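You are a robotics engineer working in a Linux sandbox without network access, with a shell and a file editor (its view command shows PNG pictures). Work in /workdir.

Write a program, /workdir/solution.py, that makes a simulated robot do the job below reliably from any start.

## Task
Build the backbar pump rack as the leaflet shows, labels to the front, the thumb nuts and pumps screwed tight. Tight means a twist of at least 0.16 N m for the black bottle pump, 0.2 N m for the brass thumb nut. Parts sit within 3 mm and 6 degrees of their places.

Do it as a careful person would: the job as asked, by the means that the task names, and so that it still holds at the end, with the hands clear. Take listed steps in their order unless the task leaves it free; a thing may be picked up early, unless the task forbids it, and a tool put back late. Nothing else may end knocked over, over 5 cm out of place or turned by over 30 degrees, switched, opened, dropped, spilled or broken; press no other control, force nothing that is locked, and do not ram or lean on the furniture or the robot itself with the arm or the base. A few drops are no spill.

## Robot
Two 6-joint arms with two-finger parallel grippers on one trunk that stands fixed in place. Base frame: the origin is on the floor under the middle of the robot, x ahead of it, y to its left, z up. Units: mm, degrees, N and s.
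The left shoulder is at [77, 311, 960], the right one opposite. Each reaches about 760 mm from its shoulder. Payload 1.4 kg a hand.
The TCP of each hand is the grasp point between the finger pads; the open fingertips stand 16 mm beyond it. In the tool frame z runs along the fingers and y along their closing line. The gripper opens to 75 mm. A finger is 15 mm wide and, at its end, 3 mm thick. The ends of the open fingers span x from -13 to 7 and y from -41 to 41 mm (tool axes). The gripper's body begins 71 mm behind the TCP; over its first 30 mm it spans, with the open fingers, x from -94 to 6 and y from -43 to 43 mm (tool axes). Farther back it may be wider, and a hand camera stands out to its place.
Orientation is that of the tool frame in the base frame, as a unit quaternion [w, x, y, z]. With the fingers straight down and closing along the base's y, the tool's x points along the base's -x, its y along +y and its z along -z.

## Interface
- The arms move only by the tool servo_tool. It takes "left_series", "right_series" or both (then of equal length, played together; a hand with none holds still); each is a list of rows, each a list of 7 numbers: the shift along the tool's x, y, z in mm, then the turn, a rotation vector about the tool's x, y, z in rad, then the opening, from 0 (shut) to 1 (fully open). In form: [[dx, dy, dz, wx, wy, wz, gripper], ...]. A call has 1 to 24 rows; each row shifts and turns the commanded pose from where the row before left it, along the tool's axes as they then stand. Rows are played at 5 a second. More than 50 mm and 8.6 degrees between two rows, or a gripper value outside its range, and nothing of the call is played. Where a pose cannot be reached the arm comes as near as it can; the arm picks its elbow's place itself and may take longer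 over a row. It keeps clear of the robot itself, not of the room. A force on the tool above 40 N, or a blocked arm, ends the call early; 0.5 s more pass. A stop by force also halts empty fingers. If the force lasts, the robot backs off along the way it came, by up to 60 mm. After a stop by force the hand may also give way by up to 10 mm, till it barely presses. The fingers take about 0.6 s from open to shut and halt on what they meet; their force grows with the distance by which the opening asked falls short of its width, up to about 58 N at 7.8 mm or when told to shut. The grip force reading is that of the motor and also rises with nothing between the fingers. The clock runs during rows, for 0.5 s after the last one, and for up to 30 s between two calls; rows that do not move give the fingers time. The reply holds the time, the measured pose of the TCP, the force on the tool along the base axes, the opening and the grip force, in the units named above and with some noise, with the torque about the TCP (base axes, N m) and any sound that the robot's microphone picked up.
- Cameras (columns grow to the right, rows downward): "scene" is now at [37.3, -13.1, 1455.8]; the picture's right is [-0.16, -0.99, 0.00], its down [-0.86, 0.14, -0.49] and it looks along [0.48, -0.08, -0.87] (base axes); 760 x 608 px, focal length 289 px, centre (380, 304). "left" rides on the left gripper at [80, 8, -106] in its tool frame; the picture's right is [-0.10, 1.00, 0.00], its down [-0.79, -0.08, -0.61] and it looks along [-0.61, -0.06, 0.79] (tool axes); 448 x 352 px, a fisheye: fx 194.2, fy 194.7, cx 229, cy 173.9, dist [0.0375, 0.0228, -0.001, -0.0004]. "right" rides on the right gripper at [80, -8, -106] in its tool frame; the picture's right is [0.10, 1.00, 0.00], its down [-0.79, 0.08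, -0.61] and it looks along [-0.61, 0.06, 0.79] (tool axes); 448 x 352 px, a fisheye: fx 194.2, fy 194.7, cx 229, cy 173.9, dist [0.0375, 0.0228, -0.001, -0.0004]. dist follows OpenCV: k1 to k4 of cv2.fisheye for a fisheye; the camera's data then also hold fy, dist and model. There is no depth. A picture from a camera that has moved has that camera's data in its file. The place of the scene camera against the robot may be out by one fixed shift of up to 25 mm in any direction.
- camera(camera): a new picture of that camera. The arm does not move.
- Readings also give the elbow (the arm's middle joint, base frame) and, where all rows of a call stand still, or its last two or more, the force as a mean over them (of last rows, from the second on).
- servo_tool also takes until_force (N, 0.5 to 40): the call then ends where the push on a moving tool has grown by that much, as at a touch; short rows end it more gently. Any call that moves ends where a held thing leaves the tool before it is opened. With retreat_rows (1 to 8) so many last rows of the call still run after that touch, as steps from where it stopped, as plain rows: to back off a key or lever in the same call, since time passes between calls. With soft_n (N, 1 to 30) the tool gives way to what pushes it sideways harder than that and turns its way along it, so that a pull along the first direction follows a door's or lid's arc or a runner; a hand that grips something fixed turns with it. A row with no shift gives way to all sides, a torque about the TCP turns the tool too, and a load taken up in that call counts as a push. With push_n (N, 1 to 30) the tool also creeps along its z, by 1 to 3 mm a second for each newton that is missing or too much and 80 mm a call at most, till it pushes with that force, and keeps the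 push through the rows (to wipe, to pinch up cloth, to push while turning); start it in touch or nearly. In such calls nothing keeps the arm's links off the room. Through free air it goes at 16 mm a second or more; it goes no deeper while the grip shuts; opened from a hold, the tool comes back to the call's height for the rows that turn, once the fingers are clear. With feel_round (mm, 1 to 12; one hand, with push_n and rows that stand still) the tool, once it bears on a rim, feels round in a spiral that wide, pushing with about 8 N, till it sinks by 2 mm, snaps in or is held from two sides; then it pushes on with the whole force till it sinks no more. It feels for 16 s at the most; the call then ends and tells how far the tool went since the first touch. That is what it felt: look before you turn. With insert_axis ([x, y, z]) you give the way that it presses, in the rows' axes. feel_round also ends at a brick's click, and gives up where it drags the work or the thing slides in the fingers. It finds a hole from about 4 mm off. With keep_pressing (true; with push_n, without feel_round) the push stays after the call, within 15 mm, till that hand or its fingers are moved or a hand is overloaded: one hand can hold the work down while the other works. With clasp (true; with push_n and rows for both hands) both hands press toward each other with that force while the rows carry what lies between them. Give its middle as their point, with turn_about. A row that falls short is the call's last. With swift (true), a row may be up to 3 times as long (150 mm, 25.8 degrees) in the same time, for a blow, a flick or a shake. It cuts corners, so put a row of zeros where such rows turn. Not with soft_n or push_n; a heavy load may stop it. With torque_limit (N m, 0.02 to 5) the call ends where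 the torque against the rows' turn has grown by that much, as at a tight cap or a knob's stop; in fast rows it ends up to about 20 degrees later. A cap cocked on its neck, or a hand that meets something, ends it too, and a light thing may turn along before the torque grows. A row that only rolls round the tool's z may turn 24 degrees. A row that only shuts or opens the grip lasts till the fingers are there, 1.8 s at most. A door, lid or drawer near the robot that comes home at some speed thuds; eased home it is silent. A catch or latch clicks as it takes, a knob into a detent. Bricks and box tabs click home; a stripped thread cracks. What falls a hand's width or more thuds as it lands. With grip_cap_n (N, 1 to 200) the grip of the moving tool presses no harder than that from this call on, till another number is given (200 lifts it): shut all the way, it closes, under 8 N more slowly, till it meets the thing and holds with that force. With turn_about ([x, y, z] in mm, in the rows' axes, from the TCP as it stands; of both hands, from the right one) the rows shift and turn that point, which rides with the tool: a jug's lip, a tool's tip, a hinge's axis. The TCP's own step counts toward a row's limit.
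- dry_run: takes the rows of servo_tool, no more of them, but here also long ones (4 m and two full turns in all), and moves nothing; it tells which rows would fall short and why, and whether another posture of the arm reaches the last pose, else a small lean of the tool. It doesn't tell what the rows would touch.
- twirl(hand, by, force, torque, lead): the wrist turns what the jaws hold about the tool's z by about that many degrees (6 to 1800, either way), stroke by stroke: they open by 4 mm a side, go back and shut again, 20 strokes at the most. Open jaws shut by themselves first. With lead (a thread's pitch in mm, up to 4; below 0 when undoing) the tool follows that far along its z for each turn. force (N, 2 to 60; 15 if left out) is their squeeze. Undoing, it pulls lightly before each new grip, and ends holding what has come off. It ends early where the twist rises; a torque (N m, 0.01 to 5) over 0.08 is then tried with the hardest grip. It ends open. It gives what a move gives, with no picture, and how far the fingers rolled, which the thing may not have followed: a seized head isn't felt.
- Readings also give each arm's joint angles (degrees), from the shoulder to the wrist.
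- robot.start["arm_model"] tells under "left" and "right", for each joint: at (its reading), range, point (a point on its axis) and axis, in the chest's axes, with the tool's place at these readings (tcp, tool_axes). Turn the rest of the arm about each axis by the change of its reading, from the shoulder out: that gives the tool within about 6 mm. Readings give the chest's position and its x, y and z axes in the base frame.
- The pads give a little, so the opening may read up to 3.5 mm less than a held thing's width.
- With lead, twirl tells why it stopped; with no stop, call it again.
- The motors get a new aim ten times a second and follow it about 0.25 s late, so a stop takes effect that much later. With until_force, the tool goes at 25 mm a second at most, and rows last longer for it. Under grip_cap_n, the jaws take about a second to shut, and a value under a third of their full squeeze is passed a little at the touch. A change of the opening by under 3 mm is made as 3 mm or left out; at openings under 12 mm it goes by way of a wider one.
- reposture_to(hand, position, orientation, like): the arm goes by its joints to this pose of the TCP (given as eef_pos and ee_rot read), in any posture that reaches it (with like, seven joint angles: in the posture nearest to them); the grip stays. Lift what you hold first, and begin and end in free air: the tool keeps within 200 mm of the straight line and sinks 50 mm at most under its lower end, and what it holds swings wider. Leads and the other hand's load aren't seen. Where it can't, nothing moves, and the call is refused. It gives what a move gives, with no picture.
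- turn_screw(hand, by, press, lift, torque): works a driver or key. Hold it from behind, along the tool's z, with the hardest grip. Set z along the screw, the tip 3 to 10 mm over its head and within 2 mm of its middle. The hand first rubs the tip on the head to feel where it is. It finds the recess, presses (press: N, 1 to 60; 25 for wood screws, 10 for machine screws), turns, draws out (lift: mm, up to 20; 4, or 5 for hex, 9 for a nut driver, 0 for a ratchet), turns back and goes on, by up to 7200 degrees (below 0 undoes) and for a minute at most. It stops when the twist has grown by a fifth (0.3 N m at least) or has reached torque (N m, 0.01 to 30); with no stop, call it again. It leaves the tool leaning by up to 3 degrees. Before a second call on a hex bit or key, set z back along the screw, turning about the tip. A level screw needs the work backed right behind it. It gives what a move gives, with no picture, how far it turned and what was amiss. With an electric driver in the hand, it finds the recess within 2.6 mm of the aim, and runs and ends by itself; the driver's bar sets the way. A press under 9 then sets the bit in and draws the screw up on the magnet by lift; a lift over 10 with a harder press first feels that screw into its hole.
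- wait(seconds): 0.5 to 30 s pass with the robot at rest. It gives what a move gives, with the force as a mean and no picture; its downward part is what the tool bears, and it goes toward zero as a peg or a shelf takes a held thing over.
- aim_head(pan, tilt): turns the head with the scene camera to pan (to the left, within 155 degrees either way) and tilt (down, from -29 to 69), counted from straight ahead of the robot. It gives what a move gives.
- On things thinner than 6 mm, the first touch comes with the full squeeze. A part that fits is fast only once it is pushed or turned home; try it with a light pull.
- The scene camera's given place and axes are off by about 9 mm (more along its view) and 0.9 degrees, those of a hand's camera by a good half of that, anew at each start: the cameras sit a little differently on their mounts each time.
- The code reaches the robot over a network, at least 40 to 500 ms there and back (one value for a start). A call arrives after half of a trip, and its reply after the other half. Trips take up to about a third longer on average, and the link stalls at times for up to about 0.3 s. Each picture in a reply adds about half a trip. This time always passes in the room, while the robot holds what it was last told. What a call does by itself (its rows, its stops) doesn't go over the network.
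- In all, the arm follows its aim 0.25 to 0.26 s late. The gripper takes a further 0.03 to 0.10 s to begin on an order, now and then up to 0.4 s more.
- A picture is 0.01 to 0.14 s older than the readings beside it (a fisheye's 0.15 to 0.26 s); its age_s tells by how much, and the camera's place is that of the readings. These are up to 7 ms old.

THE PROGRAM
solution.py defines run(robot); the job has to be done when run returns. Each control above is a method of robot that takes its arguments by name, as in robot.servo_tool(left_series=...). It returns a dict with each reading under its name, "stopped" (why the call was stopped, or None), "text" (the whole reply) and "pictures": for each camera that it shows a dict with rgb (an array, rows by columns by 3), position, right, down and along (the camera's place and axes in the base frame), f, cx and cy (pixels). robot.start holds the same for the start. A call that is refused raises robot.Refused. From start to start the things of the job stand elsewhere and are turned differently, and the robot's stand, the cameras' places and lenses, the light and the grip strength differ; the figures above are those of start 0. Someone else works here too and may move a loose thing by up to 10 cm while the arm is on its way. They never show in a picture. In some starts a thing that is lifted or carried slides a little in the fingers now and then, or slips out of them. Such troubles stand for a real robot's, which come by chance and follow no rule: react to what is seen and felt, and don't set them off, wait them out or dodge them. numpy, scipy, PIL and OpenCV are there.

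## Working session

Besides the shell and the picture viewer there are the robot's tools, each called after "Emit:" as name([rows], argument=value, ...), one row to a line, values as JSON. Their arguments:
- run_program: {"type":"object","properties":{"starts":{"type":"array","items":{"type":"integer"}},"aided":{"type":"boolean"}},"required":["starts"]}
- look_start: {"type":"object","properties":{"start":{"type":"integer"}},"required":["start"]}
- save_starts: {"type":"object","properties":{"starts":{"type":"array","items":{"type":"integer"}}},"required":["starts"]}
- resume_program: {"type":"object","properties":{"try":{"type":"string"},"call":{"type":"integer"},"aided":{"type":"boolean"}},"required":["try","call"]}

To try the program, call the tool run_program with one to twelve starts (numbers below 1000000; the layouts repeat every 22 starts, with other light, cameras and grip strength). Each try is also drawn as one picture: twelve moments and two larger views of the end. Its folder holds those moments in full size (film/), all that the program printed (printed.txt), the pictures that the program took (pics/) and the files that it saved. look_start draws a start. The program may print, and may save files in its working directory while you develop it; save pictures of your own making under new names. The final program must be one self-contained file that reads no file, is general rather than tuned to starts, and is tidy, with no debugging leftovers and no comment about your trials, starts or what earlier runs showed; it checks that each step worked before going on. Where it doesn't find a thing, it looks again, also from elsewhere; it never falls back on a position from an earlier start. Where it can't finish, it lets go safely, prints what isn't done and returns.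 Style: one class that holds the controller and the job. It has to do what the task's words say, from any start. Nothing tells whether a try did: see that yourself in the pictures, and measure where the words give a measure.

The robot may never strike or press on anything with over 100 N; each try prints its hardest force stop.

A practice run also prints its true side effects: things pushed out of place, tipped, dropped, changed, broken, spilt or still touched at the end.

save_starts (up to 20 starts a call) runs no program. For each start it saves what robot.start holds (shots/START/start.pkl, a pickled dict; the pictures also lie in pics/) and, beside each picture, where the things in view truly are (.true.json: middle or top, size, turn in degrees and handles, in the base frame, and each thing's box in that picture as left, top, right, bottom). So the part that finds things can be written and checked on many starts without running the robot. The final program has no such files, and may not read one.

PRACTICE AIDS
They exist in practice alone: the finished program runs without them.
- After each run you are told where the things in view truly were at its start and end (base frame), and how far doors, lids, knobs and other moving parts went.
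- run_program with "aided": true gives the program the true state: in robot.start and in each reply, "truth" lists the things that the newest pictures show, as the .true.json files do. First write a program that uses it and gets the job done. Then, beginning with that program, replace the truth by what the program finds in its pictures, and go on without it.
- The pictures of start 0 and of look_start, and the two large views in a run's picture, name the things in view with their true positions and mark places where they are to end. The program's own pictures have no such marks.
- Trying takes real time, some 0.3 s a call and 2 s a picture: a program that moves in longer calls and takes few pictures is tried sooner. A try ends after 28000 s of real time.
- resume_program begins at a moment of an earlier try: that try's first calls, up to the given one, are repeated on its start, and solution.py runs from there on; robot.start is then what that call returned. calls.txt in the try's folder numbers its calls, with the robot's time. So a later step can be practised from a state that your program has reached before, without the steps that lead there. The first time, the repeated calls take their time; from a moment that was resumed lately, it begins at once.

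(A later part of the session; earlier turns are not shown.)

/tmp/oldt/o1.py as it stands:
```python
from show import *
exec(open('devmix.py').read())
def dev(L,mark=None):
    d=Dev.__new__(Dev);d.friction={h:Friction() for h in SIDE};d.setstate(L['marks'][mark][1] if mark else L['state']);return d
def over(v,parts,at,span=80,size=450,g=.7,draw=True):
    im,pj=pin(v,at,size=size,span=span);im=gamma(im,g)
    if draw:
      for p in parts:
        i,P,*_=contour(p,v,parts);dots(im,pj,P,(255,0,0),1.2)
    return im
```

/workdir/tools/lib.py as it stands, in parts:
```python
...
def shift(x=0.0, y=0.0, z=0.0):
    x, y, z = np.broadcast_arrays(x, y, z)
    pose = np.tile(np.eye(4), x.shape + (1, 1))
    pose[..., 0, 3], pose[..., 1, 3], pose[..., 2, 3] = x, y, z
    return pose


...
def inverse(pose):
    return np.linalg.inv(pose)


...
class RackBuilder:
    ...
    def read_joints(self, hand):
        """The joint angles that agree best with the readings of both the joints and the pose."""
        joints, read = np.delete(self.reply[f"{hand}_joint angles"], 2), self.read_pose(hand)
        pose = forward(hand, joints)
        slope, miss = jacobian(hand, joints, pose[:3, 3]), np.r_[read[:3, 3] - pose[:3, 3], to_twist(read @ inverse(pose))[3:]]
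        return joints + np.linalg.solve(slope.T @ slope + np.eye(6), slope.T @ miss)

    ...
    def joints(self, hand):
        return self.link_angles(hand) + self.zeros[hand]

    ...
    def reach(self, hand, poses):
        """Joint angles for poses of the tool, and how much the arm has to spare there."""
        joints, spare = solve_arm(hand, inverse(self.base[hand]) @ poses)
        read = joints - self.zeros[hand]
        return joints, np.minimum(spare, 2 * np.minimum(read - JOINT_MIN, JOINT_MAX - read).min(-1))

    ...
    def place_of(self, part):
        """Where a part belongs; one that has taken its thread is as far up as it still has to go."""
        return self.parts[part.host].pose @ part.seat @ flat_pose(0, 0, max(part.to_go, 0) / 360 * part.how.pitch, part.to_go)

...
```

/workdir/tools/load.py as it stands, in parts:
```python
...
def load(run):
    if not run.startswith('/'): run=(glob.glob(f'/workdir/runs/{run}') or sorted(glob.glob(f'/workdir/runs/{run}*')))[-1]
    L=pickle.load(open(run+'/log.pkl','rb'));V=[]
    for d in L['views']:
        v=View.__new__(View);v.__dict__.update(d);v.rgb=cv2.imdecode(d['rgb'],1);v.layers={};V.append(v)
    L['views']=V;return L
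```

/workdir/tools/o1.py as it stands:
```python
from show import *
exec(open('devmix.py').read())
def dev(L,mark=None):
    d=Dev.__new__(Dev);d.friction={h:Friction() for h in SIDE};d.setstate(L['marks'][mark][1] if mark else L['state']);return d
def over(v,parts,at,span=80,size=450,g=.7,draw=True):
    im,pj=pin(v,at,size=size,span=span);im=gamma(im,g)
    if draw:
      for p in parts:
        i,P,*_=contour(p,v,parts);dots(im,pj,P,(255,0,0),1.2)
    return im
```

```bash
cd /workdir; for s in 4 9 11 13 17; do echo "-------- $s"; grep -E "=== STEP|DROP|DONE|FAILED|TROUBLE|INSPECT|relay|CAPPED" runs/039_start$s/log.txt | grep -v "on purpose" | grep -vE "STEP [012] |DONE.*bottle <.*> <" | cut -c1-150; done
```

```text
-------- 4
=== STEP 3 ['keeper']
DONE 303 keeper <568 64 850 y-90 t0> <524 65 801 y-90 t0>
=== STEP 4 ['nut 1', 'nut 2']
DROP nut 1 row 4 of 25 at [-114.93 -263.94  112.78]
INSPECT nut 1 True at [-148. -222.    7.] base [ 367. -155.  745.] lean 0 <378 -157 746 y-83 t0>
INSPECT nut 2 True at [-109. -427.    7.] base [ 408. -360.  745.] lean 0 <416 -362 746 y-117 t0>
DROP nut 1 row 16 of 23 at [ 48.48 121.06 292.36]
INSPECT nut 1 True at [-55. 278.  86.] base [457. 346. 821.] lean 19 <416 -362 746 y-117 t0>
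308 578 relay -16.09 [-152.71  368.98    0.     -0.     -0.   -180.  ]
312 614 TROUBLE the nut 1 is not where it was
INSPECT nut 1 False at [-101.  404.   87.] base [410. 472. 822.] lean 0 <416 -362 746 y-117 t0>
364 714 TROUBLE the nut 1 is not where it was
INSPECT nut 1 False at [-98. 408.  87.] base [413. 476. 823.] lean 0 <416 -362 746 y-117 t0>
414 805 TROUBLE the nut 1 is not where it was
INSPECT nut 1 False at [-98. 410.  88.] base [413. 478. 823.] lean 0 <416 -362 746 y-117 t0>
464 898 TROUBLE the nut 1 is not where it was
INSPECT nut 1 False at [-97. 409.  87.] base [414. 477. 822.] lean 0 <416 -362 746 y-117 t0>
514 988 TROUBLE the nut 1 is not where it was
FAILED 
=== STEP 5 ['nut 1', 'nut 2']
520 999 TROUBLE the nut 1 is not where it was
INSPECT nut 1 False at [-96. 410.  87.] base [414. 478. 823.] lean 0 <416 -362 746 y-117 t0>
570 1091 TROUBLE the nut 1 is not where it was
INSPECT nut 1 False at [-97. 411.  87.] base [414. 479. 823.] lean 0 <416 -362 746 y-117 t0>
620 1184 TROUBLE the nut 1 is not where it was
INSPECT nut 1 False at [-96. 410.  86.] base [415. 477. 822.] lean 0 <416 -362 746 y-117 t0>
670 1274 TROUBLE the nut 1 is not where it was
INSPECT nut 1 False at [-95. 410.  87.] base [416. 478. 822.] lean 0 <416 -362 746 y-117 t0>
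720 1367 TROUBLE the nut 1 is not where it was
INSPECT nut 1 False at [-95. 411.  87.] base [416. 479. 823.] lean 0 <416 -362 746 y-117 t0>
770 1460 TROUBLE the nut 1 is not where it was
INSPECT nut 1 False at [-95. 410.  86.] base [415. 478. 821.] lean 0 <416 -362 746 y-117 t0>
820 1550 TROUBLE the nut 1 is not where it was
FAILED 
=== STEP 9 ['pan']
DONE 1605 pan <503 64 756 y90 t0> <524 65 801 y-90 t0>
=== STEP 10 ['grate']
DONE 1657 grate <504 66 764 y-90 t0> <503 65 756 y90 t0>
=== STEP 11 ['purple tag']
DROP purple tag row 5 of 11 at [-81.18  42.48  99.33]
INSPECT purple tag True at [-149.   20.   34.] base [364.  87. 772.] lean 14 <376 87 774 y-78 t164>
947 1783 relay 4.94 [-167.71  158.98    0.     -0.     -0.   -120.  ]
DROP purple tag row 1 of 9 at [-153.18  137.04   24.32]
CAPPED
-------- 9
=== STEP 3 ['keeper']
DROP keeper row 14 of 15 at [-24.99   0.57 155.04]
INSPECT keeper True at [ -3. -81.  21.] base [ 528. -173.  753.] lean 38 <522 -166 762 y90 t38>
DONE 510 keeper <567 -85 850 y90 t0> <524 -85 801 y-90 t0>
=== STEP 4 ['nut 1', 'nut 2']
DROP nut 1 row 21 of 26 at [  0.57  91.97 221.61]
INSPECT nut 1 True at [-21.  96.  16.] base [512.   4. 747.] lean 39 <505 10 758 y-138 t39>
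328 634 relay -8.01 [-139.06 -409.87    0.      0.      0.    -30.  ]
INSPECT nut 1 True at [-138. -408.    6.] base [ 389. -499.  741.] lean 0 <388 -492 746 y-14 t0>
DROP nut 1 row 26 of 28 at [ 37.46 121.   154.58]
INSPECT nut 1 True at [ 24. 116. 117.] base [559.  24. 847.] lean 10 <549 29 858 y96 t9>
611 1140 TROUBLE the nut 1 doesn't go in
762 1362 TROUBLE the nut 1 doesn't go in
INSPECT nut 1 True at [  6. 371.   7.] base [542. 279. 736.] lean 0 <531 285 746 y73 t0>
DONE 1535 nut 1 <498 40 754 y54 t0> <524 -85 801 y-90 t0>
=== STEP 5 ['nut 1', 'nut 2']
DROP nut 2 row 14 of 15 at [  41.56 -120.93  146.34]
INSPECT nut 2 True at [  37. -117.  123.] base [ 570. -208.  854.] lean 48 <562 -201 864 y-119 t48>
DROP nut 2 row 3 of 16 at [  41.12 -134.16  211.5 ]
INSPECT nut 2 True at [  27. -161.    8.] base [ 557. -253.  740.] lean 180 <554 -246 746 y147 t180>
997 1794 relay -inf None
INSPECT nut 2 True at [-29. -44.  14.] base [ 503. -136.  746.] lean 180 <497 -129 754 y117 t180>
1027 1881 relay -3.13 [-173.56 -357.66   12.7   -46.72   80.93   46.72]
CAPPED
-------- 11
77 179 TROUBLE the left arm can't reach that far
88 199 TROUBLE the left arm can't reach that far
INSPECT purple bottle True at [199. 342.  62.] base [723. 352. 788.] lean 1 <724 357 801 y5 t0>
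151 335 relay 8.35 [-159.01  331.89    0.      0.      0.     60.  ]
=== STEP 3 ['keeper']
DONE 732 keeper <568 15 850 y90 t0> <524 15 801 y-90 t0>
=== STEP 4 ['nut 1', 'nut 2']
DROP nut 1 row 11 of 16 at [ 34.98 103.66 206.78]
INSPECT nut 1 True at [-40.  70.  15.] base [483.  81. 747.] lean 180 <485 85 754 y51 t180>
412 874 relay -0.2 [-159.01 -397.11   12.7   -69.28   69.28   69.28]
INSPECT nut 1 True at [-163. -392.   13.] base [ 358. -380.  749.] lean 90 <362 -377 752 y0 t90>
DROP nut 1 row 18 of 23 at [ 11.86  95.49 211.08]
INSPECT nut 1 True at [-93.  63.   6.] base [429.  75. 739.] lean 0 <432 79 746 y-31 t0>
DONE 1176 nut 1 <567 138 865 y-67 t0> <524 15 801 y-90 t0>
=== STEP 5 ['nut 1', 'nut 2']
DROP nut 2 row 13 of 14 at [  42.33 -121.8   146.52]
INSPECT nut 2 True at [ -19. -161.   13.] base [ 503. -149.  744.] lean 90 <507 -146 752 y125 t90>
606 1317 relay -8.47 [-159.01 -379.11   12.7    80.93   46.72  -46.72]
INSPECT nut 2 True at [-162. -387.   13.] base [ 359. -375.  749.] lean 90 <363 -372 752 y2 t90>
DROP nut 2 row 11 of 18 at [  -1.48 -233.83   99.91]
INSPECT nut 2 True at [-100. -371.   13.] base [ 421. -359.  747.] lean 90 <425 -356 752 y-120 t90>
700 1547 relay 5.9 [-129.01 -289.11   12.7    52.38   90.73  -90.73]
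INSPECT nut 2 True at [-130. -294.   12.] base [ 391. -282.  747.] lean 90 <395 -281 752 y0 t90>
DROP nut 2 row 7 of 15 at [ -31.5  -210.78   90.17]
INSPECT nut 2 True at [ -13. -208.    8.] base [ 508. -197.  740.] lean 22 <512 -196 751 y173 t158>
DONE 1859 nut 2 <567 -107 859 y-101 t180> <524 15 801 y-90 t0>
=== STEP 9 ['pan']
CAPPED
-------- 13
107 203 TROUBLE the orange bottle doesn't sit in its place
DONE 275 orange bottle <567 15 809 y-91 t0> None
=== STEP 3 ['keeper']
DONE 391 keeper <567 16 850 y90 t0> <524 15 801 y-90 t0>
=== STEP 4 ['nut 1', 'nut 2']
DROP nut 1 row 5 of 18 at [-199.34 -187.43  157.48]
INSPECT nut 1 True at [-206. -198.    6.] base [ 325. -184.  744.] lean 0 <319 -182 746 y3 t0>
DROP nut 1 row 9 of 16 at [ 12.78  39.05 172.39]
INSPECT nut 1 True at [-21.  48.  14.] base [513.  60. 749.] lean 180 <504 63 754 y70 t180>
349 650 relay 3.26 [-177.3   279.88   12.7    52.38   90.73  -90.73]
INSPECT nut 1 True at [-177.  276.   13.] base [358. 289. 750.] lean 90 <348 289 752 y180 t90>
DONE 787 nut 1 <567 138 865 y-68 t0> <524 15 801 y-90 t0>
=== STEP 5 ['nut 1', 'nut 2']
416 804 TROUBLE the nut 2 is not where it was
INSPECT nut 2 True at [-203. -235.    6.] base [ 328. -222.  744.] lean 0 <321 -219 746 y-102 t0>
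DROP nut 2 row 11 of 18 at [ -36.44 -146.15  145.73]
INSPECT nut 2 True at [ -41. -144.    9.] base [ 490. -132.  745.] lean 28 <484 -129 749 y-22 t26>
DROP nut 2 row 12 of 15 at [  32.8  -126.3   154.07]
INSPECT nut 2 True at [ -42. -128.   14.] base [ 490. -116.  750.] lean 0 <484 -112 754 y97 t0>
DROP nut 2 row 8 of 9 at [  41.75 -122.3   146.13]
INSPECT nut 2 True at [-136. -157.   12.] base [ 396. -144.  749.] lean 90 <389 -141 752 y30 t90>
DONE 1328 nut 2 <567 -108 865 y-178 t0> <524 15 801 y-90 t0>
=== STEP 9 ['pan']
DONE 1377 pan <503 16 756 y-90 t0> <524 15 801 y-90 t0>
=== STEP 10 ['grate']
DONE 1435 grate <504 16 764 y-90 t0> <503 16 756 y-90 t0>
=== STEP 11 ['purple tag']
DROP purple tag row 1 of 7 at [-125.38   41.54   41.12]
INSPECT purple tag True at [-138.   40.   33.] base [396.  53. 769.] lean 0 <388 54 774 y-83 t0>
DROP purple tag row 2 of 7 at [-115.27   48.83   61.53]
INSPECT purple tag True at [-128.   44.   18.] base [406.  56. 754.] lean 0 <397 58 758 y-85 t0>
DONE 1756 purple tag <459 87 766 y-90 t0> <524 15 801 y-90 t0>
=== STEP 12 ['orange tag']
DROP orange tag row 5 of 8 at [-76.64  -8.16  52.62]
INSPECT orange tag True at [-98.  35.   2.] base [435.  48. 738.] lean 90 <428 50 742 y-90 t90>
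994 1880 relay -3.75 [-132.3  -341.12    2.3    69.28  -69.28   69.28]
CAPPED
-------- 17
=== STEP 3 ['keeper']
DONE 356 keeper <568 -34 850 y90 t0> <524 -35 801 y-90 t0>
=== STEP 4 ['nut 1', 'nut 2']
DROP nut 1 row 5 of 23 at [-79.69 -54.28  53.23]
INSPECT nut 1 True at [-91. -68.   6.] base [426. -99. 744.] lean 0 <434 -103 746 y-103 t0>
DROP nut 1 row 1 of 12 at [-91.8  -67.5   52.48]
INSPECT nut 1 True at [-93. -66.   6.] base [424. -96. 744.] lean 0 <432 -100 746 y-103 t0>
DONE 689 nut 1 <567 88 865 y-93 t0> <524 -35 801 y-90 t0>
=== STEP 5 ['nut 1', 'nut 2']
DROP nut 2 row 2 of 19 at [ -72.86 -321.64   47.33]
INSPECT nut 2 True at [ -85. -336.    6.] base [ 434. -366.  743.] lean 0 <439 -371 746 y-89 t0>
DROP nut 2 row 13 of 18 at [ -16.09 -139.7   225.71]
INSPECT nut 2 True at [  -7. -176.    7.] base [ 512. -206.  744.] lean 180 <518 -211 746 y47 t180>
468 952 relay 6.64 [-178.51 -293.11   12.7    87.75   23.51  -23.51]
INSPECT nut 2 True at [-178. -302.   13.] base [ 342. -333.  751.] lean 89 <346 -337 752 y-179 t90>
DROP nut 2 row 9 of 16 at [ -22.41 -210.01   96.62]
INSPECT nut 2 True at [ -19. -203.    6.] base [ 499. -233.  743.] lean 0 <506 -238 751 y-8 t180>
818 1618 TROUBLE the nut 2 doesn't go in
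INSPECT nut 2 True at [-24. -44.  14.] base [493. -74. 752.] lean 180 <501 -79 754 y37 t180>
877 1733 relay 3.62 [-183.01 -384.9    12.7    29.58  110.4   110.4 ]
INSPECT nut 2 True at [-180. -384.   12.] base [ 339. -415.  750.] lean 90 <344 -419 752 y151 t90>
DONE 1872 nut 2 <557 -151 863 y17 t38> <524 -35 801 y-90 t0>
=== STEP 9 ['pan']
CAPPED
```

```bash
cd /workdir; for s in 6 12 19 10 15 20 21; do echo "-------- $s"; grep -E "=== STEP|DROP|DONE|FAILED|TROUBLE|INSPECT|relay|CAPPED" runs/039_start$s/log.txt | grep -v "on purpose" | grep -vE "STEP [012] |DONE.*bottle <.*> <" | cut -c1-140; done
```

```text
-------- 6
=== STEP 3 ['keeper']
DROP keeper row 11 of 24 at [ -38.96 -129.99  194.19]
INSPECT keeper False at [ -52. -432.    8.] base [ 465. -371.  741.] lean 2 <445 -104 797 y31 t156>
INSPECT keeper False at [  80. -399.    8.] base [ 598. -339.  739.] lean 1 <445 -104 797 y31 t156>
INSPECT keeper True at [475. 311.  15.] base [998. 368. 737.] lean 26 <445 -104 797 y31 t156>
207 447 relay -inf None
207 447 TROUBLE no grip takes the keeper to its place
247 521 relay -inf None
247 521 TROUBLE no grip takes the keeper to its place
287 590 relay -inf None
287 590 TROUBLE no grip takes the keeper to its place
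327 659 relay -inf None
327 659 TROUBLE no grip takes the keeper to its place
367 730 relay -inf None
367 730 TROUBLE no grip takes the keeper to its place
407 798 relay -inf None
407 798 TROUBLE no grip takes the keeper to its place
FAILED 
=== STEP 6 ['pump 1', 'pump 2', 'pump 3']
DROP pump 3 row 11 of 21 at [-10.94 109.52 247.09]
INSPECT pump 3 True at [-22.  81.  21.] base [500. 141. 753.] lean 89 <503 145 761 y2 t89>
474 934 relay -5.77 [-86.17 284.26 102.63  -0.     0.    59.84]
INSPECT pump 3 True at [-92. 278.  76.] base [432. 339. 809.] lean 0 <433 341 816 y-28 t0>
DROP pump 3 row 3 of 15 at [-57.78 220.3  243.88]
INSPECT pump 3 True at [  0. 240.  14.] base [523. 300. 745.] lean 89 <526 304 753 y26 t89>
589 1183 relay -16.71 [-177.92  165.38   16.     -0.   -104.76   90.73]
INSPECT pump 3 True at [-158.  182.   15.] base [365. 244. 749.] lean 91 <368 246 753 y-25 t90>
621 1264 relay 1.06 [-86.17 284.26 102.63  -0.     0.   -30.16]
INSPECT pump 3 True at [-94. 288.  76.] base [430. 349. 809.] lean 0 <431 353 816 y-122 t0>
DONE 1410 pump 3 <561 -6 839 y-90 t0> <567 -6 809 y90 t0>
=== STEP 7 ['pump 1', 'pump 2', 'pump 3']
DROP pump 2 row 12 of 14 at [-22.75   7.37 238.22]
INSPECT pump 2 True at [-39. -27.  24.] base [482.  33. 756.] lean 90 <485 37 764 y-48 t90>
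755 1542 relay -11.31 [-172.92  164.04   16.     87.75  -23.51   23.51]
INSPECT pump 2 True at [-173.  189.   13.] base [350. 250. 748.] lean 88 <351 253 753 y-1 t90>
788 1622 relay 5.06 [-11.17 284.05 102.63  -0.     0.    89.84]
INSPECT pump 2 True at [-14. 278.  77.] base [510. 338. 808.] lean 0 <511 342 816 y-1 t0>
DROP pump 2 row 7 of 13 at [-28.24 129.27 226.02]
INSPECT pump 2 True at [-32. 196.  14.] base [491. 257. 746.] lean 88 <493 261 752 y43 t88>
897 1851 relay -11.08 [-172.92  164.04   16.     87.75  -23.51   23.51]
CAPPED
-------- 12
=== STEP 3 ['keeper']
DONE 315 keeper <518 65 850 y90 t0> <474 65 801 y-90 t0>
=== STEP 6 ['pump 1', 'pump 2', 'pump 3']
DROP pump 1 row 10 of 16 at [-38.25   6.7  261.96]
INSPECT pump 1 False at [-18. -81.  61.] base [458. -28. 795.] lean 137 <459 10 760 y30 t87>
INSPECT pump 1 True at [-17. -54.  19.] base [459.  -1. 753.] lean 85 <459 10 760 y30 t87>
248 478 relay -27.51 [-113.7   364.88   16.    -77.94  -45.      0.  ]
INSPECT pump 1 True at [-97. 342.  12.] base [383. 396. 746.] lean 87 <375 405 753 y-146 t89>
286 601 relay 4.57 [-17.78 284.56 102.48   0.    -0.   -60.27]
INSPECT pump 1 True at [ 86. 371.  13.] base [567. 422. 743.] lean 87 <558 435 752 y-26 t87>
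375 779 relay -14.97 [-173.7   184.88   16.    -77.94  -45.      0.  ]
INSPECT pump 1 True at [-165.  160.   14.] base [314. 215. 751.] lean 89 <310 224 753 y-147 t89>
409 886 relay 1.83 [-17.78 284.56 102.48   0.    -0.   -60.27]
INSPECT pump 1 True at [-17. 291.  77.] base [464. 344. 810.] lean 0 <458 355 816 y-154 t0>
DROP pump 1 row 19 of 22 at [-16.2  -48.57 232.02]
INSPECT pump 1 True at [-35. -83.  19.] base [440. -30. 754.] lean 88 <440 -18 757 y16 t87>
510 1093 relay -11.69 [-17.78 284.56 102.48  -0.     0.   179.73]
INSPECT pump 1 True at [-11. 286.  77.] base [471. 339. 809.] lean 0 <466 350 816 y94 t0>
556 1195 relay 2.18 [-17.78 284.56 102.48  -0.    -0.    59.73]
672 1415 TROUBLE the pump 1 can't be set down
INSPECT pump 1 True at [-25. 254. 108.] base [457. 307. 841.] lean 78 <451 318 847 y133 t77>
740 1538 relay -0.87 [-17.78 284.56 102.48  -0.    -0.    89.73]
INSPECT pump 1 True at [-15. 280.  77.] base [466. 333. 810.] lean 0 <459 343 816 y2 t0>
DONE 1686 pump 1 <511 -7 839 y-90 t0> <517 -7 809 y91 t0>
=== STEP 7 ['pump 1', 'pump 2', 'pump 3']
DROP pump 2 row 3 of 13 at [ 54.41 197.41 247.09]
INSPECT pump 2 True at [ 61. 243.  20.] base [541. 295. 751.] lean 89 <535 315 752 y-94 t87>
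877 1813 relay -inf None
INSPECT pump 2 True at [-91. 202.  15.] base [388. 256. 749.] lean 90 <384 267 753 y-112 t89>
910 1898 relay -0.89 [-17.78 284.56 102.48  -0.    -0.    59.73]
CAPPED
-------- 19
=== STEP 3 ['keeper']
DONE 326 keeper <568 114 850 y-90 t0> <524 115 801 y-90 t0>
=== STEP 6 ['pump 1', 'pump 2', 'pump 3']
DROP pump 3 row 11 of 24 at [ 11.95 150.34 276.99]
INSPECT pump 3 True at [-140.  235.   70.] base [370. 357. 810.] lean 179 <385 349 809 y56 t180>
240 458 relay -11.28 [-142.71  180.58   16.     93.45    0.     46.72]
INSPECT pump 3 True at [-161.  200.   13.] base [349. 321. 754.] lean 88 <364 314 753 y28 t89>
281 551 relay 5.6 [-87.39 282.61 102.86   0.     0.    90.17]
INSPECT pump 3 True at [-89. 277.  77.] base [421. 400. 815.] lean 1 <436 391 816 y-1 t0>
DROP pump 3 row 2 of 14 at [-67.88 242.36 236.6 ]
INSPECT pump 3 True at [ 53. 242.  19.] base [562. 367. 756.] lean 88 <579 361 752 y-108 t87>
386 761 relay -6.02 [-87.39 282.61 102.86  -0.     0.   -59.83]
391 786 TROUBLE the pump 3 is not where it was
INSPECT pump 3 True at [ 53. 240.  20.] base [562. 365. 757.] lean 88 <579 361 752 y-108 t87>
438 879 relay -inf None
INSPECT pump 3 True at [-131.  205.   15.] base [378. 327. 755.] lean 90 <393 319 753 y-71 t89>
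468 950 relay -0.96 [-87.39 282.61 102.86   0.     0.    60.17]
INSPECT pump 3 False at [-91. 276.  76.] base [418. 399. 815.] lean 0 <435 391 816 y-13 t0>
515 1043 TROUBLE the pump 3 is not where it was left
INSPECT pump 3 True at [-90. 277.  76.] base [419. 400. 815.] lean 0 <435 391 816 y-13 t0>
DONE 1195 pump 1 <560 44 839 y-89 t0> <566 44 809 y-90 t0>
=== STEP 7 ['pump 1', 'pump 2', 'pump 3']
DROP pump 2 row 7 of 14 at [ 60.87  64.36 261.59]
INSPECT pump 2 True at [ 80. 102.  22.] base [591. 228. 759.] lean 90 <599 214 757 y-160 t90>
653 1323 relay -12.32 [-152.71  197.9    16.     -0.   -104.76  -90.73]
666 1362 TROUBLE the fingers missed the pump 2
INSPECT pump 2 True at [ 72. 100.  17.] base [584. 226. 754.] lean 87 <597 213 756 y-144 t87>
715 1461 relay -inf None
754 1533 TROUBLE the fingers don't get round the pump 2
INSPECT pump 2 True at [ 77. 104.  20.] base [589. 230. 756.] lean 86 <604 218 760 y-131 t87>
801 1625 relay -inf None
801 1625 TROUBLE no grip takes the pump 2 to its place
INSPECT pump 2 True at [ 79. 103.  19.] base [590. 229. 756.] lean 86 <604 218 760 y-131 t87>
846 1726 relay -inf None
846 1726 TROUBLE no grip takes the pump 2 to its place
INSPECT pump 2 True at [ 80. 101.  20.] base [592. 227. 756.] lean 87 <604 218 760 y-131 t87>
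891 1831 relay -inf None
891 1831 TROUBLE no grip takes the pump 2 to its place
CAPPED
-------- 10
=== STEP 3 ['keeper']
DONE 405 keeper <567 -85 850 y90 t0> <524 -85 801 y-90 t0>
=== STEP 9 ['pan']
DROP pan row 16 of 23 at [-64.9  -55.99 176.98]
INSPECT pan True at [-54. -77.  27.] base [ 463. -169.  763.] lean 17 <471 -163 767 y-101 t15>
DONE 616 pan <503 -84 756 y-90 t0> <524 -85 801 y-90 t0>
=== STEP 10 ['grate']
DROP grate row 16 of 19 at [-29.45  -1.97  81.54]
INSPECT grate True at [-40.  -7.  32.] base [478. -99. 768.] lean 3 <485 -92 773 y-94 t3>
DONE 831 grate <504 -85 764 y-90 t0> <503 -84 756 y-90 t0>
=== STEP 11 ['purple tag']
DROP purple tag row 3 of 10 at [-122.81  109.09   93.42]
INSPECT purple tag True at [-115.  108.    3.] base [403.  16. 740.] lean 90 <410 23 742 y-102 t90>
462 970 relay -2.04 [-156.35 -388.45    2.3    90.73   52.38  -90.73]
INSPECT purple tag True at [-166. -405.    2.] base [ 347. -496.  742.] lean 90 <358 -490 742 y-30 t90>
DROP purple tag row 11 of 29 at [ -76.65 -233.05   40.73]
INSPECT purple tag True at [ -79. -256.    4.] base [ 436. -348.  742.] lean 93 <446 -342 742 y9 t90>
575 1219 TROUBLE the right arm stopped in row 4 (right hand): the held thing left the tool; the commanded pose is now the measured one
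INSPECT purple tag True at [ -94. -236.    3.] base [ 420. -328.  740.] lean 90 <430 -321 742 y-23 t90>
622 1315 relay -6.89 [ -60.35 -332.04    2.3   -69.28  -69.28  -69.28]
INSPECT purple tag True at [ -62. -314.    2.] base [ 452. -406.  740.] lean 90 <463 -399 742 y0 t90>
699 1444 TROUBLE something holds the right arm up
INSPECT purple tag True at [ -62. -314.    2.] base [ 452. -406.  740.] lean 90 <463 -399 742 y0 t90>
745 1538 relay -8.26 [-156.35 -388.45    2.3    46.72  -80.93   46.72]
INSPECT purple tag True at [-167. -403.    2.] base [ 346. -494.  742.] lean 90 <357 -488 742 y150 t90>
773 1595 relay -7.78 [-156.35 -388.45    2.3    46.72  -80.93   46.72]
INSPECT purple tag True at [-166. -404.    2.] base [ 347. -495.  742.] lean 90 <358 -489 742 y150 t90>
DONE 1705 purple tag <459 -13 766 y-90 t0> <524 -85 801 y-90 t0>
=== STEP 12 ['orange tag']
DROP orange tag row 4 of 8 at [-83.7   12.58  65.57]
INSPECT orange tag True at [-93.  20.  19.] base [425. -72. 755.] lean 0 <432 -65 758 y-93 t0>
DROP orange tag row 1 of 13 at [-99.62  27.47  84.94]
CAPPED
-------- 15
=== STEP 3 ['keeper']
DONE 377 keeper <517 66 850 y90 t0> <474 65 801 y-90 t0>
=== STEP 9 ['pan']
DROP pan row 18 of 19 at [-23.16   0.3   40.37]
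INSPECT pan True at [-22.  -4.  20.] base [448.  60. 755.] lean 4 <452 61 760 y90 t2>
DONE 601 pan <453 64 756 y90 t0> <474 65 801 y-90 t0>
=== STEP 10 ['grate']
267 625 TROUBLE the grate is not where it was
INSPECT grate True at [ -99. -409.   13.] base [ 370. -345.  749.] lean 0 <376 -344 752 y-176 t0>
DROP grate row 17 of 22 at [-56.55 -32.97 118.73]
INSPECT grate True at [-139.  -67.   24.] base [331.  -2. 762.] lean 50 <344 19 753 y-87 t133>
377 890 relay 6.51 [-29.72 367.62   0.     0.     0.   -90.  ]
391 928 TROUBLE the fingers missed the grate
INSPECT grate False at [-141.  -74.   24.] base [329.  -9. 762.] lean 50 <344 19 753 y-87 t133>
439 1034 relay 3.59 [  60.28 -367.38    0.      0.      0.     90.  ]
443 1049 TROUBLE the grate is not where it was
INSPECT grate False at [-138.  -71.   30.] base [332.  -6. 767.] lean 0 <344 19 753 y-87 t133>
514 1215 TROUBLE the fingers missed the grate
INSPECT grate True at [-151.    9.   29.] base [319.  73. 767.] lean 3 <323 29 752 y-91 t180>
INSPECT orange tag True at [-190. -110.   24.] base [280. -46. 762.] lean 22 <287 -45 763 y-91 t15>
INSPECT green tag True at [-189.   33.   23.] base [281.  98. 761.] lean 15 <284 98 763 y-91 t15>
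589 1407 TROUBLE the fingers missed the grate
INSPECT grate True at [-149.   14.   26.] base [321.  79. 763.] lean 3 <323 29 752 y-91 t180>
650 1546 TROUBLE the fingers missed the grate
FAILED 
=== STEP 11 ['purple tag']
DROP purple tag row 10 of 13 at [-77.86  57.22  50.15]
INSPECT purple tag True at [-96.  61.  18.] base [374. 126. 755.] lean 0 <378 127 758 y-90 t0>
INSPECT orange tag True at [-200. -110.   23.] base [270. -46. 761.] lean 6 <275 -45 763 y-91 t10>
DROP purple tag row 3 of 5 at [-70.46  70.55  44.55]
INSPECT purple tag True at [-41.  79.  26.] base [429. 143. 762.] lean 90 <433 144 766 y-82 t90>
797 1896 relay -5.57 [-95.72 352.03   2.3  -90.73  52.38  90.73]
CAPPED
-------- 20
=== STEP 3 ['keeper']
DROP keeper row 3 of 20 at [ -58.71 -154.72  187.39]
INSPECT keeper True at [ -50. -146.   17.] base [465. -34. 755.] lean 1 <475 -30 758 y-8 t0>
DONE 495 keeper <568 114 850 y-90 t0> <524 115 801 y-90 t0>
=== STEP 9 ['pan']
DONE 556 pan <503 116 756 y-90 t0> <524 115 801 y-90 t0>
=== STEP 10 ['grate']
DONE 605 grate <503 118 764 y91 t0> <502 116 756 y-89 t0>
=== STEP 11 ['purple tag']
DROP purple tag row 4 of 9 at [-117.21   78.5    72.66]
INSPECT purple tag True at [-126.   56.   18.] base [389. 168. 756.] lean 0 <398 171 758 y-91 t0>
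DROP purple tag row 6 of 7 at [-66.44  71.96  42.76]
INSPECT purple tag True at [-54.  67.  25.] base [461. 178. 762.] lean 80 <471 182 765 y-90 t80>
431 874 relay -3.09 [-92.85 351.6    2.3  -90.73  52.38  90.73]
INSPECT purple tag True at [-102.  368.    3.] base [412. 479. 739.] lean 90 <423 482 742 y30 t90>
487 987 TROUBLE the fingers missed the purple tag
INSPECT purple tag True at [-99. 368.   3.] base [414. 480. 739.] lean 90 <426 482 742 y30 t90>
DONE 1131 purple tag <459 187 766 y-90 t0> <524 115 801 y-90 t0>
=== STEP 12 ['orange tag']
DROP orange tag row 6 of 7 at [-65.92   0.22  44.98]
INSPECT orange tag True at [-113.    3.    2.] base [402. 115. 740.] lean 90 <412 119 742 y-94 t90>
627 1257 relay -6.36 [-17.85 351.6    2.3  -90.73  52.38  90.73]
INSPECT orange tag True at [-26. 368.   3.] base [488. 479. 738.] lean 90 <499 482 742 y30 t90>
DROP orange tag row 29 of 39 at [-51.63  39.21 147.96]
INSPECT orange tag True at [-35.  33.  25.] base [480. 145. 762.] lean 92 <491 148 766 y-158 t91>
725 1468 relay -21.93 [-170.85 -337.23    2.3    46.72   80.93  -46.72]
INSPECT orange tag True at [-161. -355.    3.] base [ 354. -243.  743.] lean 90 <364 -239 742 y-151 t90>
DONE 1601 orange tag <459 116 766 y-89 t0> <524 115 801 y-90 t0>
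=== STEP 13 ['green tag']
DROP green tag row 2 of 15 at [-142.63   49.83   67.02]
INSPECT green tag True at [-215.   75.    3.] base [299. 187. 742.] lean 90 <310 190 742 y-111 t90>
856 1736 relay -3.05 [-92.85 351.6    2.3  -90.73  52.38  90.73]
INSPECT green tag True at [-104.  366.    2.] base [410. 478. 738.] lean 90 <421 481 742 y30 t90>
DROP green tag row 14 of 34 at [-100.75  196.93  155.24]
CAPPED
-------- 21
=== STEP 3 ['keeper']
DONE 369 keeper <567 -84 850 y90 t0> <524 -85 801 y-90 t0>
=== STEP 9 ['pan']
DONE 431 pan <502 -85 756 y90 t0> <524 -85 801 y-90 t0>
=== STEP 10 ['grate']
DONE 494 grate <504 -83 764 y-90 t0> <503 -85 756 y90 t0>
=== STEP 11 ['purple tag']
DROP purple tag row 5 of 7 at [-67.28  75.12  45.62]
INSPECT purple tag True at [-105.   90.   18.] base [405.   4. 755.] lean 90 <421 5 758 y-71 t90>
311 638 relay -2.74 [ -97.01 -414.68    2.3    90.73   52.38  -90.73]
INSPECT purple tag True at [-104. -431.    3.] base [ 404. -517.  742.] lean 90 <417 -516 742 y-29 t90>
DROP purple tag row 17 of 32 at [ -50.32 -168.86   48.63]
INSPECT purple tag True at [ -10. -237.    2.] base [ 499. -323.  738.] lean 90 <513 -323 742 y30 t90>
415 864 relay -6.21 [ -52.01 -324.68    2.3    46.72  -80.93   46.72]
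INSPECT purple tag True at [ -62. -339.    3.] base [ 446. -425.  740.] lean 90 <460 -424 742 y-29 t90>
485 1002 TROUBLE the right arm stopped in row 7 (right hand): the held thing left the tool; the commanded pose is now the measured one
INSPECT purple tag True at [-52.  72.  25.] base [458. -14. 761.] lean 72 <473 -14 765 y90 t76>
534 1104 relay -8.51 [-61.01 346.73   2.3  -69.28  69.28  69.28]
554 1158 TROUBLE the fingers missed the purple tag
INSPECT purple tag True at [-42.  73.  27.] base [468. -13. 763.] lean 90 <482 -13 766 y90 t90>
603 1258 relay -9.2 [-61.01 346.73   2.3  -69.28  69.28  69.28]
INSPECT purple tag True at [-58. 364.   2.] base [452. 279. 737.] lean 90 <467 280 742 y180 t90>
DONE 1410 purple tag <459 -14 766 y90 t0> <524 -85 801 y-90 t0>
=== STEP 12 ['orange tag']
DROP orange tag row 3 of 6 at [-66.21  -0.63  73.86]
INSPECT orange tag True at [-90.  27.  11.] base [420. -59. 748.] lean 60 <433 -58 752 y-90 t56>
739 1554 relay -14.93 [-165.43 -421.27    2.3   110.4    29.58 -110.4 ]
INSPECT orange tag True at [-179. -429.    4.] base [ 329. -515.  744.] lean 87 <342 -513 742 y-59 t90>
DROP orange tag row 17 of 28 at [ -43.96 -106.06  109.51]
INSPECT orange tag True at [   7. -125.   10.] base [ 516. -211.  745.] lean 90 <529 -212 750 y-24 t90>
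836 1764 relay -15.23 [-190.01 -445.86    2.3   -46.72   80.93   46.72]
INSPECT orange tag True at [-184. -433.    2.] base [ 325. -519.  743.] lean 90 <338 -517 742 y150 t90>
CAPPED
```

```bash
cd /workdir; sed -n '/=== STEP 0/,/=== STEP 1/p' runs/039_start11/log.txt | cut -c1-200 | head -90
```

```text
=== STEP 0 ['purple bottle']
MARK step 0 call 43
43 84 plan purple bottle left [-0.76 10.   21.59 24.55] -40.34 70.0 23.0
45 119 match purple bottle 1 [0.69] 62.04 [ 0.35  1.86 -0.05  0.    0.01 -0.26] [1.26 0.35 0.61]
45 119 match purple bottle 1 [0.68] 61.14 [-0.01  0.18  0.03  0.    0.01 -0.02] [0.86 0.28 0.41]
47 120 match purple bottle 1 [0.71] 64.22 [-0.2  -0.54  0.11  0.01  0.01 -0.32] [0.99 0.27 0.42]
47 120 match purple bottle 2 [0.71] 127.02 [0.05 0.35 0.02 0.   0.01 0.04] [0.86 0.31 0.39]
50 126 match purple bottle 3 [0.65] 185.07 [ 0.1  -1.   -0.09 -0.    0.01 -0.74] [0.38 0.27 0.22]
50 126   settle 0 14.62 [ 4.3   1.5  -0.    0.46 -1.56 -0.93] [ 0.    0.86  0.   -1.91  0.   -0.76]
51 128   settle 1 11.34 [ 0.51  0.43  0.   -0.26 -0.02 -0.72] [ 0.  0.  0.  0.  0. -0.]
51 128   settle 0 11.34 [ -1.13  -0.05 -11.34  -0.52   0.96  -0.72] [ 0.    1.02  0.    0.    0.   -0.8 ]
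52 130   settle 1 1.85 [-1.58 -0.66 -1.85 -1.16  0.91 -0.31] [0.   0.   0.   0.65 0.   0.27]
53 132   settle 2 1.1 [-0.61 -0.38 -1.1  -0.92  0.08 -0.32] [0. 0. 0. 0. 0. 0.]
54 134 closed 22.8 42.0
56 136 in hand purple bottle 0.66 55.84 [ 0.01 -0.54  0.63 -0.25  0.41 -0.64] [0.36 0.26 0.18 0.22 0.31 0.37] 22.8
56 136 colour 0.98
59 146 in hand purple bottle 0.58 49.06 [ 0.02 -0.38  0.53 -0.43  0.48 -0.85] [0.37 0.26 0.19 0.22 0.32 0.38] 22.8
59 146 colour 0.89
59 146 match rack 1 [0.83] 106.47 [ 0.66 -0.18 -0.08  0.01  0.05 -0.1 ] [0.71 0.32 0.32]
   ERR purple bottle [ 2.9 -0.3 -0.2] tilt 1 0.4 az 45 rack [524.0, 15.0, 801.0] -90.0
61 151   settle 0 11.39 [ 3.76 -1.61  0.   -0.52 -1.46  0.02] [0.   0.   0.   0.   0.4  1.71]
62 153   settle 1 12.36 [ 0.23  1.38  0.    0.48 -0.33 -0.56] [0. 0. 0. 0. 0. 0.]
63 153 in hand purple bottle 0.58 48.35 [ 0.04 -0.37  0.61 -0.4   0.63 -0.99] [0.36 0.25 0.19 0.23 0.36 0.39] 22.8
63 153 colour 0.91
63 153 match rack 1 [0.41] 15.45 [ 0.57  0.14  0.38  0.03 -0.01 -0.09] [0.67 0.79 0.38]
63 153 match rack 1 [0.56] 21.47 [ 2.94  4.7  -1.22 -0.05  0.08 -0.42] [1.38 1.05 0.75]
   ERR purple bottle [ 6.2  3.5 -1.3] tilt 2 1.5 az 49 rack [524.0, 15.0, 801.0] -90.0
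63 153   settle 0 13.79 [ 3.88  5.33  0.    0.26 -0.27 -0.82] [ 0.    1.03  0.   -1.16  1.64 -1.32]
64 156   settle 1 6.68 [ 1.36 -0.43  0.   -1.51  0.11 -0.61] [0.   0.   0.   0.   0.16 0.6 ]
65 158   settle 2 3.92 [-0.93 -0.09  0.   -1.16  1.01 -0.95] [ 0.   -0.62  0.    0.   -0.21 -0.39]
66 160   settle 3 6.99 [ 0.24  0.62  0.   -1.07  0.58 -0.84] [0. 0. 0. 0. 0. 0.]
67 162 touched 0 [-0.4  0. ] 0.81 [-0.47 -2.15  2.95] [ 0.02  1.53  0.05 -0.11 -0.07  0.13]
68 164 wiggled [ 0.36 -5.74  2.81]
70 166   settle 0 5.09 [-3.76  1.41  0.   -0.01  1.24 -0.13] [ 0.    0.    0.    0.   -0.45 -1.75]
71 168   settle 1 5.05 [-1.02  0.33  0.   -0.61  0.06  0.56] [ 0.  0.  0.  0. -0. -0.]
72 168 in hand purple bottle 0.54 45.28 [ 0.03 -0.34  0.52 -0.45  0.52 -1.18] [0.37 0.26 0.21 0.23 0.37 0.4 ] 22.8
72 168 colour 0.9
72 168 match rack 1 [0.42] 21.76 [-0.38  0.57  0.02 -0.03 -0.02  0.31] [0.6  0.79 0.34]
72 168 match rack 1 [0.54] 28.27 [-1.58 -4.05  1.04  0.01 -0.04  1.65] [1.05 0.85 0.66]
   ERR purple bottle [3.4 2.4 0.6] tilt 0 0.4 az 45 rack [524.0, 15.0, 801.0] -90.0
72 168   settle 0 3.86 [-4.88 -2.16  0.   -0.49  0.03  2.39] [ 0.   -1.03  0.    2.6  -0.94  3.15]
73 171   settle 1 8.14 [-0.12  0.5   0.    1.03 -0.3   1.49] [0.   0.   0.   0.   0.12 0.  ]
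74 173   settle 2 6.2 [-0.11  1.34  0.    1.29 -0.27  1.54] [ 0.    0.    0.    0.    0.27 -0.17]
75 175   settle 3 7.16 [ 0.18 -0.37  0.    0.81 -0.39  1.57] [0. 0. 0. 0. 0. 0.]
76 177 touched 1 [-0.4  0. ] 0.88 [-0.02 -0.94  0.31] [-0.04  1.19 -0.31  0.26  0.3   0.18]
77 179 lowered [-0.62  0.39 21.15 -0.24  0.26 -0.36] [ 0.12  1.51 -0.52  0.17  0.53  1.19]
77 179 TROUBLE the left arm can't reach that far
MARK trouble 1 0 call 77
80 184 in hand purple bottle 0.62 51.82 [ 0.06 -0.39  0.51 -0.56  0.44 -1.07] [0.36 0.25 0.18 0.21 0.32 0.37] 22.8
80 184 colour 0.93
80 184 match rack 1 [0.76] 91.7 [ 0.6  -1.36  0.51  0.09  0.01 -0.53] [0.74 0.34 0.35]
   ERR purple bottle [ 3.8 -1.1 -0.3] tilt 2 1.2 az 50 rack [524.0, 15.0, 801.0] -90.0
82 189   settle 0 7.31 [ 2.4  -3.3   0.   -0.9  -1.04 -0.02] [ 0.    0.    0.    0.   -0.22  1.35]
83 191   settle 1 6.54 [-1.6   2.35  0.    0.66  0.07 -0.39] [ 0.    0.    0.    0.    0.18 -0.94]
84 193   settle 2 8.56 [-0.68 -0.65  0.   -0.34 -0.42 -0.1 ] [ 0.  0.  0.  0. -0. -0.]
85 193 in hand purple bottle 0.55 46.31 [ 0.03 -0.36  0.57 -0.56  0.6  -1.23] [0.37 0.26 0.21 0.22 0.38 0.39] 22.8
85 193 colour 0.94
85 193 match rack 1 [0.54] 22.18 [-0.75  1.85  0.47  0.01 -0.02  0.35] [0.63 0.8  0.34]
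85 193 match rack 1 [0.52] 22.81 [-0.58  2.73  0.46 -0.02 -0.06  0.39] [1.21 0.97 0.71]
   ERR purple bottle [2.  0.3 0.4] tilt 1 0.4 az 47 rack [524.0, 15.0, 801.0] -90.0
85 193   settle 0 8.11 [-2.32  1.31  0.   -0.42 -0.28  0.42] [0.   0.   0.   1.05 0.   0.94]
86 196   settle 1 8.25 [-0.22  0.21  0.   -0.33 -0.37  0.01] [ 0.  0.  0.  0.  0. -0.]
87 198 touched 0 [-0.4  0. ] 0.31 [-0.43  0.57 -2.11] [-0.    1.    0.01 -0.02  0.27  0.16]
88 199 lowered [ 0.12  0.1  18.47  0.06  0.2   0.18] [-0.07 -1.09  1.84 -2.28 -0.13 -0.24]
88 199 TROUBLE the left arm can't reach that far
MARK trouble 1 1 call 88
92 213 in hand purple bottle 0.67 54.67 [ 0.06 -0.6   0.39 -0.6  -0.18 -1.18] [0.36 0.26 0.18 0.21 0.32 0.37] 22.6
92 213 colour 0.99
92 213   settle 0 16.13 [10.83 -1.55  0.   -0.43 -3.05 -0.36] [ 0.    1.52  0.   -3.44 -1.04  0.47]
93 216   settle 1 7.76 [ 1.17 -0.93  0.   -0.2  -1.06 -0.17] [ 0.    0.    0.   -0.44 -0.36  0.  ]
94 218   settle 2 5.31 [ 1.59  0.38  0.   -0.05 -0.89  0.13] [ 0.    0.    0.   -0.44  0.    0.  ]
95 220   settle 3 5.49 [ 1.34  0.31  0.   -0.04 -0.85  0.09] [ 0.    0.    0.   -0.37  0.    0.  ]
96 222   settle 4 2.21 [ 1.63 -0.07  0.   -0.12 -0.8  -0.04] [ 0.    0.    0.   -0.59  0.    0.3 ]
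97 225   settle 5 0.95 [ 0.23 -0.28  0.   -0.08 -0.58 -0.42] [ 0.   -0.73  0.    0.    0.    0.  ]
98 227   settle 6 9.51 [ 1.2   0.01  0.   -0.04 -0.65 -0.43] [ 0.  0.  0.  0. -0. -0.]
99 228 lowered [ 0.98 -1.15 18.24  0.12 -0.22  0.45] [-0.22  1.1  -0.66 -0.76 -0.85 -0.49]
100 230 lowered [ 2.29 -1.37 11.77  0.21 -0.26  0.51] [-0.25  0.85  0.43 -1.41 -0.88 -0.42]
101 232 lowered [ 3.32 -1.49  4.39  0.23 -0.29  0.53] [-0.24  0.75  0.44 -1.37 -0.91 -0.38]
102 234 lowered [ 4.47 -2.5   0.6  -0.04 -0.34  0.52] [-0.19  0.93  0.39 -1.25 -0.85 -0.33]
145 319 match rack 18 [0.75] 6419.61 [-2.   -1.17 -0.53 -0.11 -0.   -1.02] [0.14 0.13 0.15]
145 319 match holder 18 [0.57] 417.49 [-0.02 -0.07  0.18 -0.    0.   -0.17] [0.2  0.27 0.3 ]
145 319 match pump 1 18 [0.59] 1012.25 [ 0.03 -0.2   0.11 -0.07  0.   -0.29] [0.26 0.24 0.22]
145 319 match pump 2 18 [0.59] 1011.94 [ 0.34 -0.32  0.13 -0.06 -0.   -0.1 ] [0.27 0.22 0.22]
145 319 match pump 3 18 [0.48] 789.33 [ 0.1  -0.25  0.09 -0.03 -0.02  0.73] [0.22 0.26 0.22]
145 319 match orange bottle 18 [0.61] 758.48 [-0.1  -0.01  0.34  0.05  0.09 -0.09] [0.28 0.37 0.24]
145 319 match green bottle 18 [0.61] 1023.8 [ 0.06 -0.64  0.42 -0.07 -0.   -0.12] [0.32 0.3  0.22]
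145 319 match keeper 18 [0.88] 2201.89 [ 0.02 -0.2   0.27 -0.02  0.01 -0.09] [0.2  0.18 0.23]
145 319 match pan 18 [0.81] 419.05 [ 0.09  0.6   0.51 -0.    0.03  0.  ] [0.48 0.31 0.35]
145 319 match grate 18 [0.7] 739.92 [-0.66 -0.79  0.77  0.04 -0.05  0.13] [0.34 0.34 0.34]
145 319 match purple tag 18 [0.51] 273.42 [-0.29  0.04  0.49  0.    0.02 -0.31] [0.24 0.34 0.41]
```

```bash
cd /workdir; grep -B8 -A3 "doesn't sit" runs/039_start13/log.txt | cut -c1-200; grep -h " print " runs/03[89]_start*/log.txt | awk '{print $4}' | sort -n | tr '\n' ' '
```

```text
100 196 lowered [ 4.86 -1.04 12.07 -0.32 -0.63  0.21] [ 0.35  0.77 -0.57  0.82  0.4   0.37]
101 197 lowered [ 4.22 -0.97  5.43 -0.21 -0.31  0.26] [ 0.3   0.92  0.16 -0.88 -0.71  0.18]
102 199 lowered [ 4.83 -1.1   1.67 -0.17 -0.56  0.15] [ 0.31  1.13  0.64 -0.65 -0.67  0.2 ]
103 200 lowered [ 4.61 -1.08  1.32 -0.14 -0.51  0.14] [ 0.27  1.16  0.59  0.36 -0.72  0.44]
103 200 entered 0 [  4.4   -1.77 -19.98]
107 203 match rack 1 [0.67 0.57 0.49] 240.06 [-0.21 -0.55  0.64 -0.02  0.06 -0.08] [0.21 0.21 0.12]
107 203 match orange bottle 1 [0.62] 50.75 [ 0.21  0.15  0.63 -0.24 -0.04 -0.19] [0.6  0.38 0.23]
107 203 print -0.05
107 203 TROUBLE the orange bottle doesn't sit in its place
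MARK trouble 3 0 call 107
149 275 match rack 18 [0.77 0.69 0.68] 8444.14 [ 0.92 -0.31 -0.48 -0.05 -0.07 -0.14] [0.14 0.13 0.14]
149 275 match holder 18 [0.64] 469.56 [-0.45  0.17 -0.11  0.    0.   -0.1 ] [0.2  0.28 0.31]
-0.05 0.0 0.0 0.0 0.0 0.0 0.0 0.0 0.0 0.0 0.0 0.0 0.0 0.0 0.0 0.0 0.0 0.0 0.0 0.0 0.0 0.0 0.0 0.0 0.0 0.0 0.0 0.0 0.0 0.0 0.0 0.0 0.0 0.0 0.0 0.0 0.0 0.0 0.0 0.0 0.0 0.0 0.0 0.04 0.07 0.08 0.1 0.1 0.13 0.14 0.15 0.15 0.17 0.18 0.19 0.19 0.19 0.2 0.2 0.2 0.21 0.22 0.22 0.23 0.23 0.23 0.23 0.24 0.24 0.24 0.24 0.24 0.24 0.24 0.25 0.26 0.26 0.27 0.27 0.29 0.29 0.3 0.31 0.32 0.33 0.33 0.34 0.36 0.37 0.38 0.39 0.39 0.39 0.42 0.43 0.45 0.62 0.66 0.68 0.71 0.72 0.74 0.75 0.78 0.8 0.84 
```

```bash
cd /workdir/tools; export OMP_NUM_THREADS=1; cat > n2.py <<'E'
from o1 import *
L=load('039_start11');d=dev(L,'trouble 1 1');h='left';held=d.held[h]
print(d.joints(h),d.zeros[h],d.read_joints(h))
goal=d.place_of(held)
for z in (25,18,12,9,5,0,-3):
    print(z,*d.reach(h,shift(z=z)@goal@inverse(held.pose)))
    print('   nominal',*d.reach(h,shift(z=z)@goal@held.grip))
for dr in L['drives']:
    if 84<dr[0]<90: print(dr[0],dr[2],dr[3],'\n',dr[8])
E
python3 n2.py
```

```text
[ 37.69  64.86  44.58  59.66 157.55  77.14] [-0.48  0.48  0.16 -1.22 -2.3  -0.2 ] [ 38.14  63.81  43.99  60.79 160.11  77.38]
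25 [ 37.63  64.59  43.58  60.58 157.42  76.55] 17.373299603025032
   nominal [ 37.83  60.86  51.85  51.87 158.15  72.39] 28.23553639989933
18 [ 37.64  64.82  44.73  59.24 157.42  76.58] 18.726745482720503
   nominal [ 37.84  61.24  52.73  50.64 158.16  72.42] 29.550406431446447
12 [ 37.65  65.07  45.62  58.12 157.42  76.61] 19.81136602226337
   nominal [ 37.85  61.59  53.42  49.62 158.16  72.44] 30.60017975606138
9 [ 37.66  65.2   46.03  57.58 157.42  76.62] 20.327395887511727
   nominal [ 37.86  61.79  53.75  49.11 158.16  72.46] 31.0981670582309
5 [ 37.66  65.4   46.56  56.88 157.42  76.64] 20.988058108441976
   nominal [ 37.87  62.05  54.16  48.45 158.16  72.48] 31.734129421370426
0 [ 37.67  65.68  47.17  56.01 157.42  76.66] 21.769710708375328
   nominal [ 37.87  62.4   54.64  47.65 158.17  72.5 ] 32.48387248384432
-3 [ 37.68  65.85  47.51  55.51 157.43  76.68] 22.21505235207718
   nominal [ 37.88  62.62  54.91  47.17 158.17  72.51] 32.90951624599461
86 [ 38.15  64.03  41.14  62.82 159.86  76.91] [-0.01 -0.3   0.33 -0.14  0.35  0.17] 
 [[ 37.69  65.01  41.96  60.43 157.49  75.55]
 [ 37.69  65.01  41.96  60.43 157.49  75.55]
 [ 37.69  65.01  41.96  60.85 157.49  75.93]
 [ 37.69  65.01  41.96  61.16 157.49  76.21]
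 [ 37.69  65.01  41.96  61.35 157.49  76.38]
 [ 37.69  65.01  41.96  61.48 157.49  76.49]]
87 [ 38.16  65.2   41.26  62.67 159.9   76.72] [-0.    1.    0.01 -0.02  0.27  0.16] 
 [[ 37.69  65.26  41.79  61.63 157.46  76.66]
 [ 37.69  65.52  41.79  61.63 157.46  76.66]
 [ 37.69  65.77  41.79  61.63 157.46  76.66]
 [ 37.69  66.02  41.79  61.63 157.46  76.66]
 [ 37.69  66.28  41.79  61.63 157.46  76.66]
 [ 37.69  66.53  41.79  61.63 157.46  76.66]]
88 [ 38.14  63.81  43.99  60.79 160.11  77.38] [-0.07 -1.09  1.84 -2.28 -0.13 -0.24] 
 [[ 37.69  65.88  42.75  60.76 157.45  76.59]
 [ 37.69  65.65  43.62  59.99 157.44  76.61]
 [ 37.68  65.44  44.46  59.23 157.44  76.63]
 [ 37.68  65.24  45.27  58.49 157.43  76.65]
 [ 37.67  65.05  46.06  57.76 157.42  76.67]]
89 [ 38.05  63.4   42.53  62.74 160.01  77.1 ] [-0.08 -1.27 -1.31  1.07 -0.06 -0.15] 
 [[ 37.69  64.86  44.58  59.66 157.55  77.14]
 [ 37.69  64.69  43.77  60.62 157.55  77.11]
 [ 37.68  64.56  42.89  61.61 157.54  77.09]
 [ 37.67  64.46  41.95  62.64 157.54  77.07]]
```

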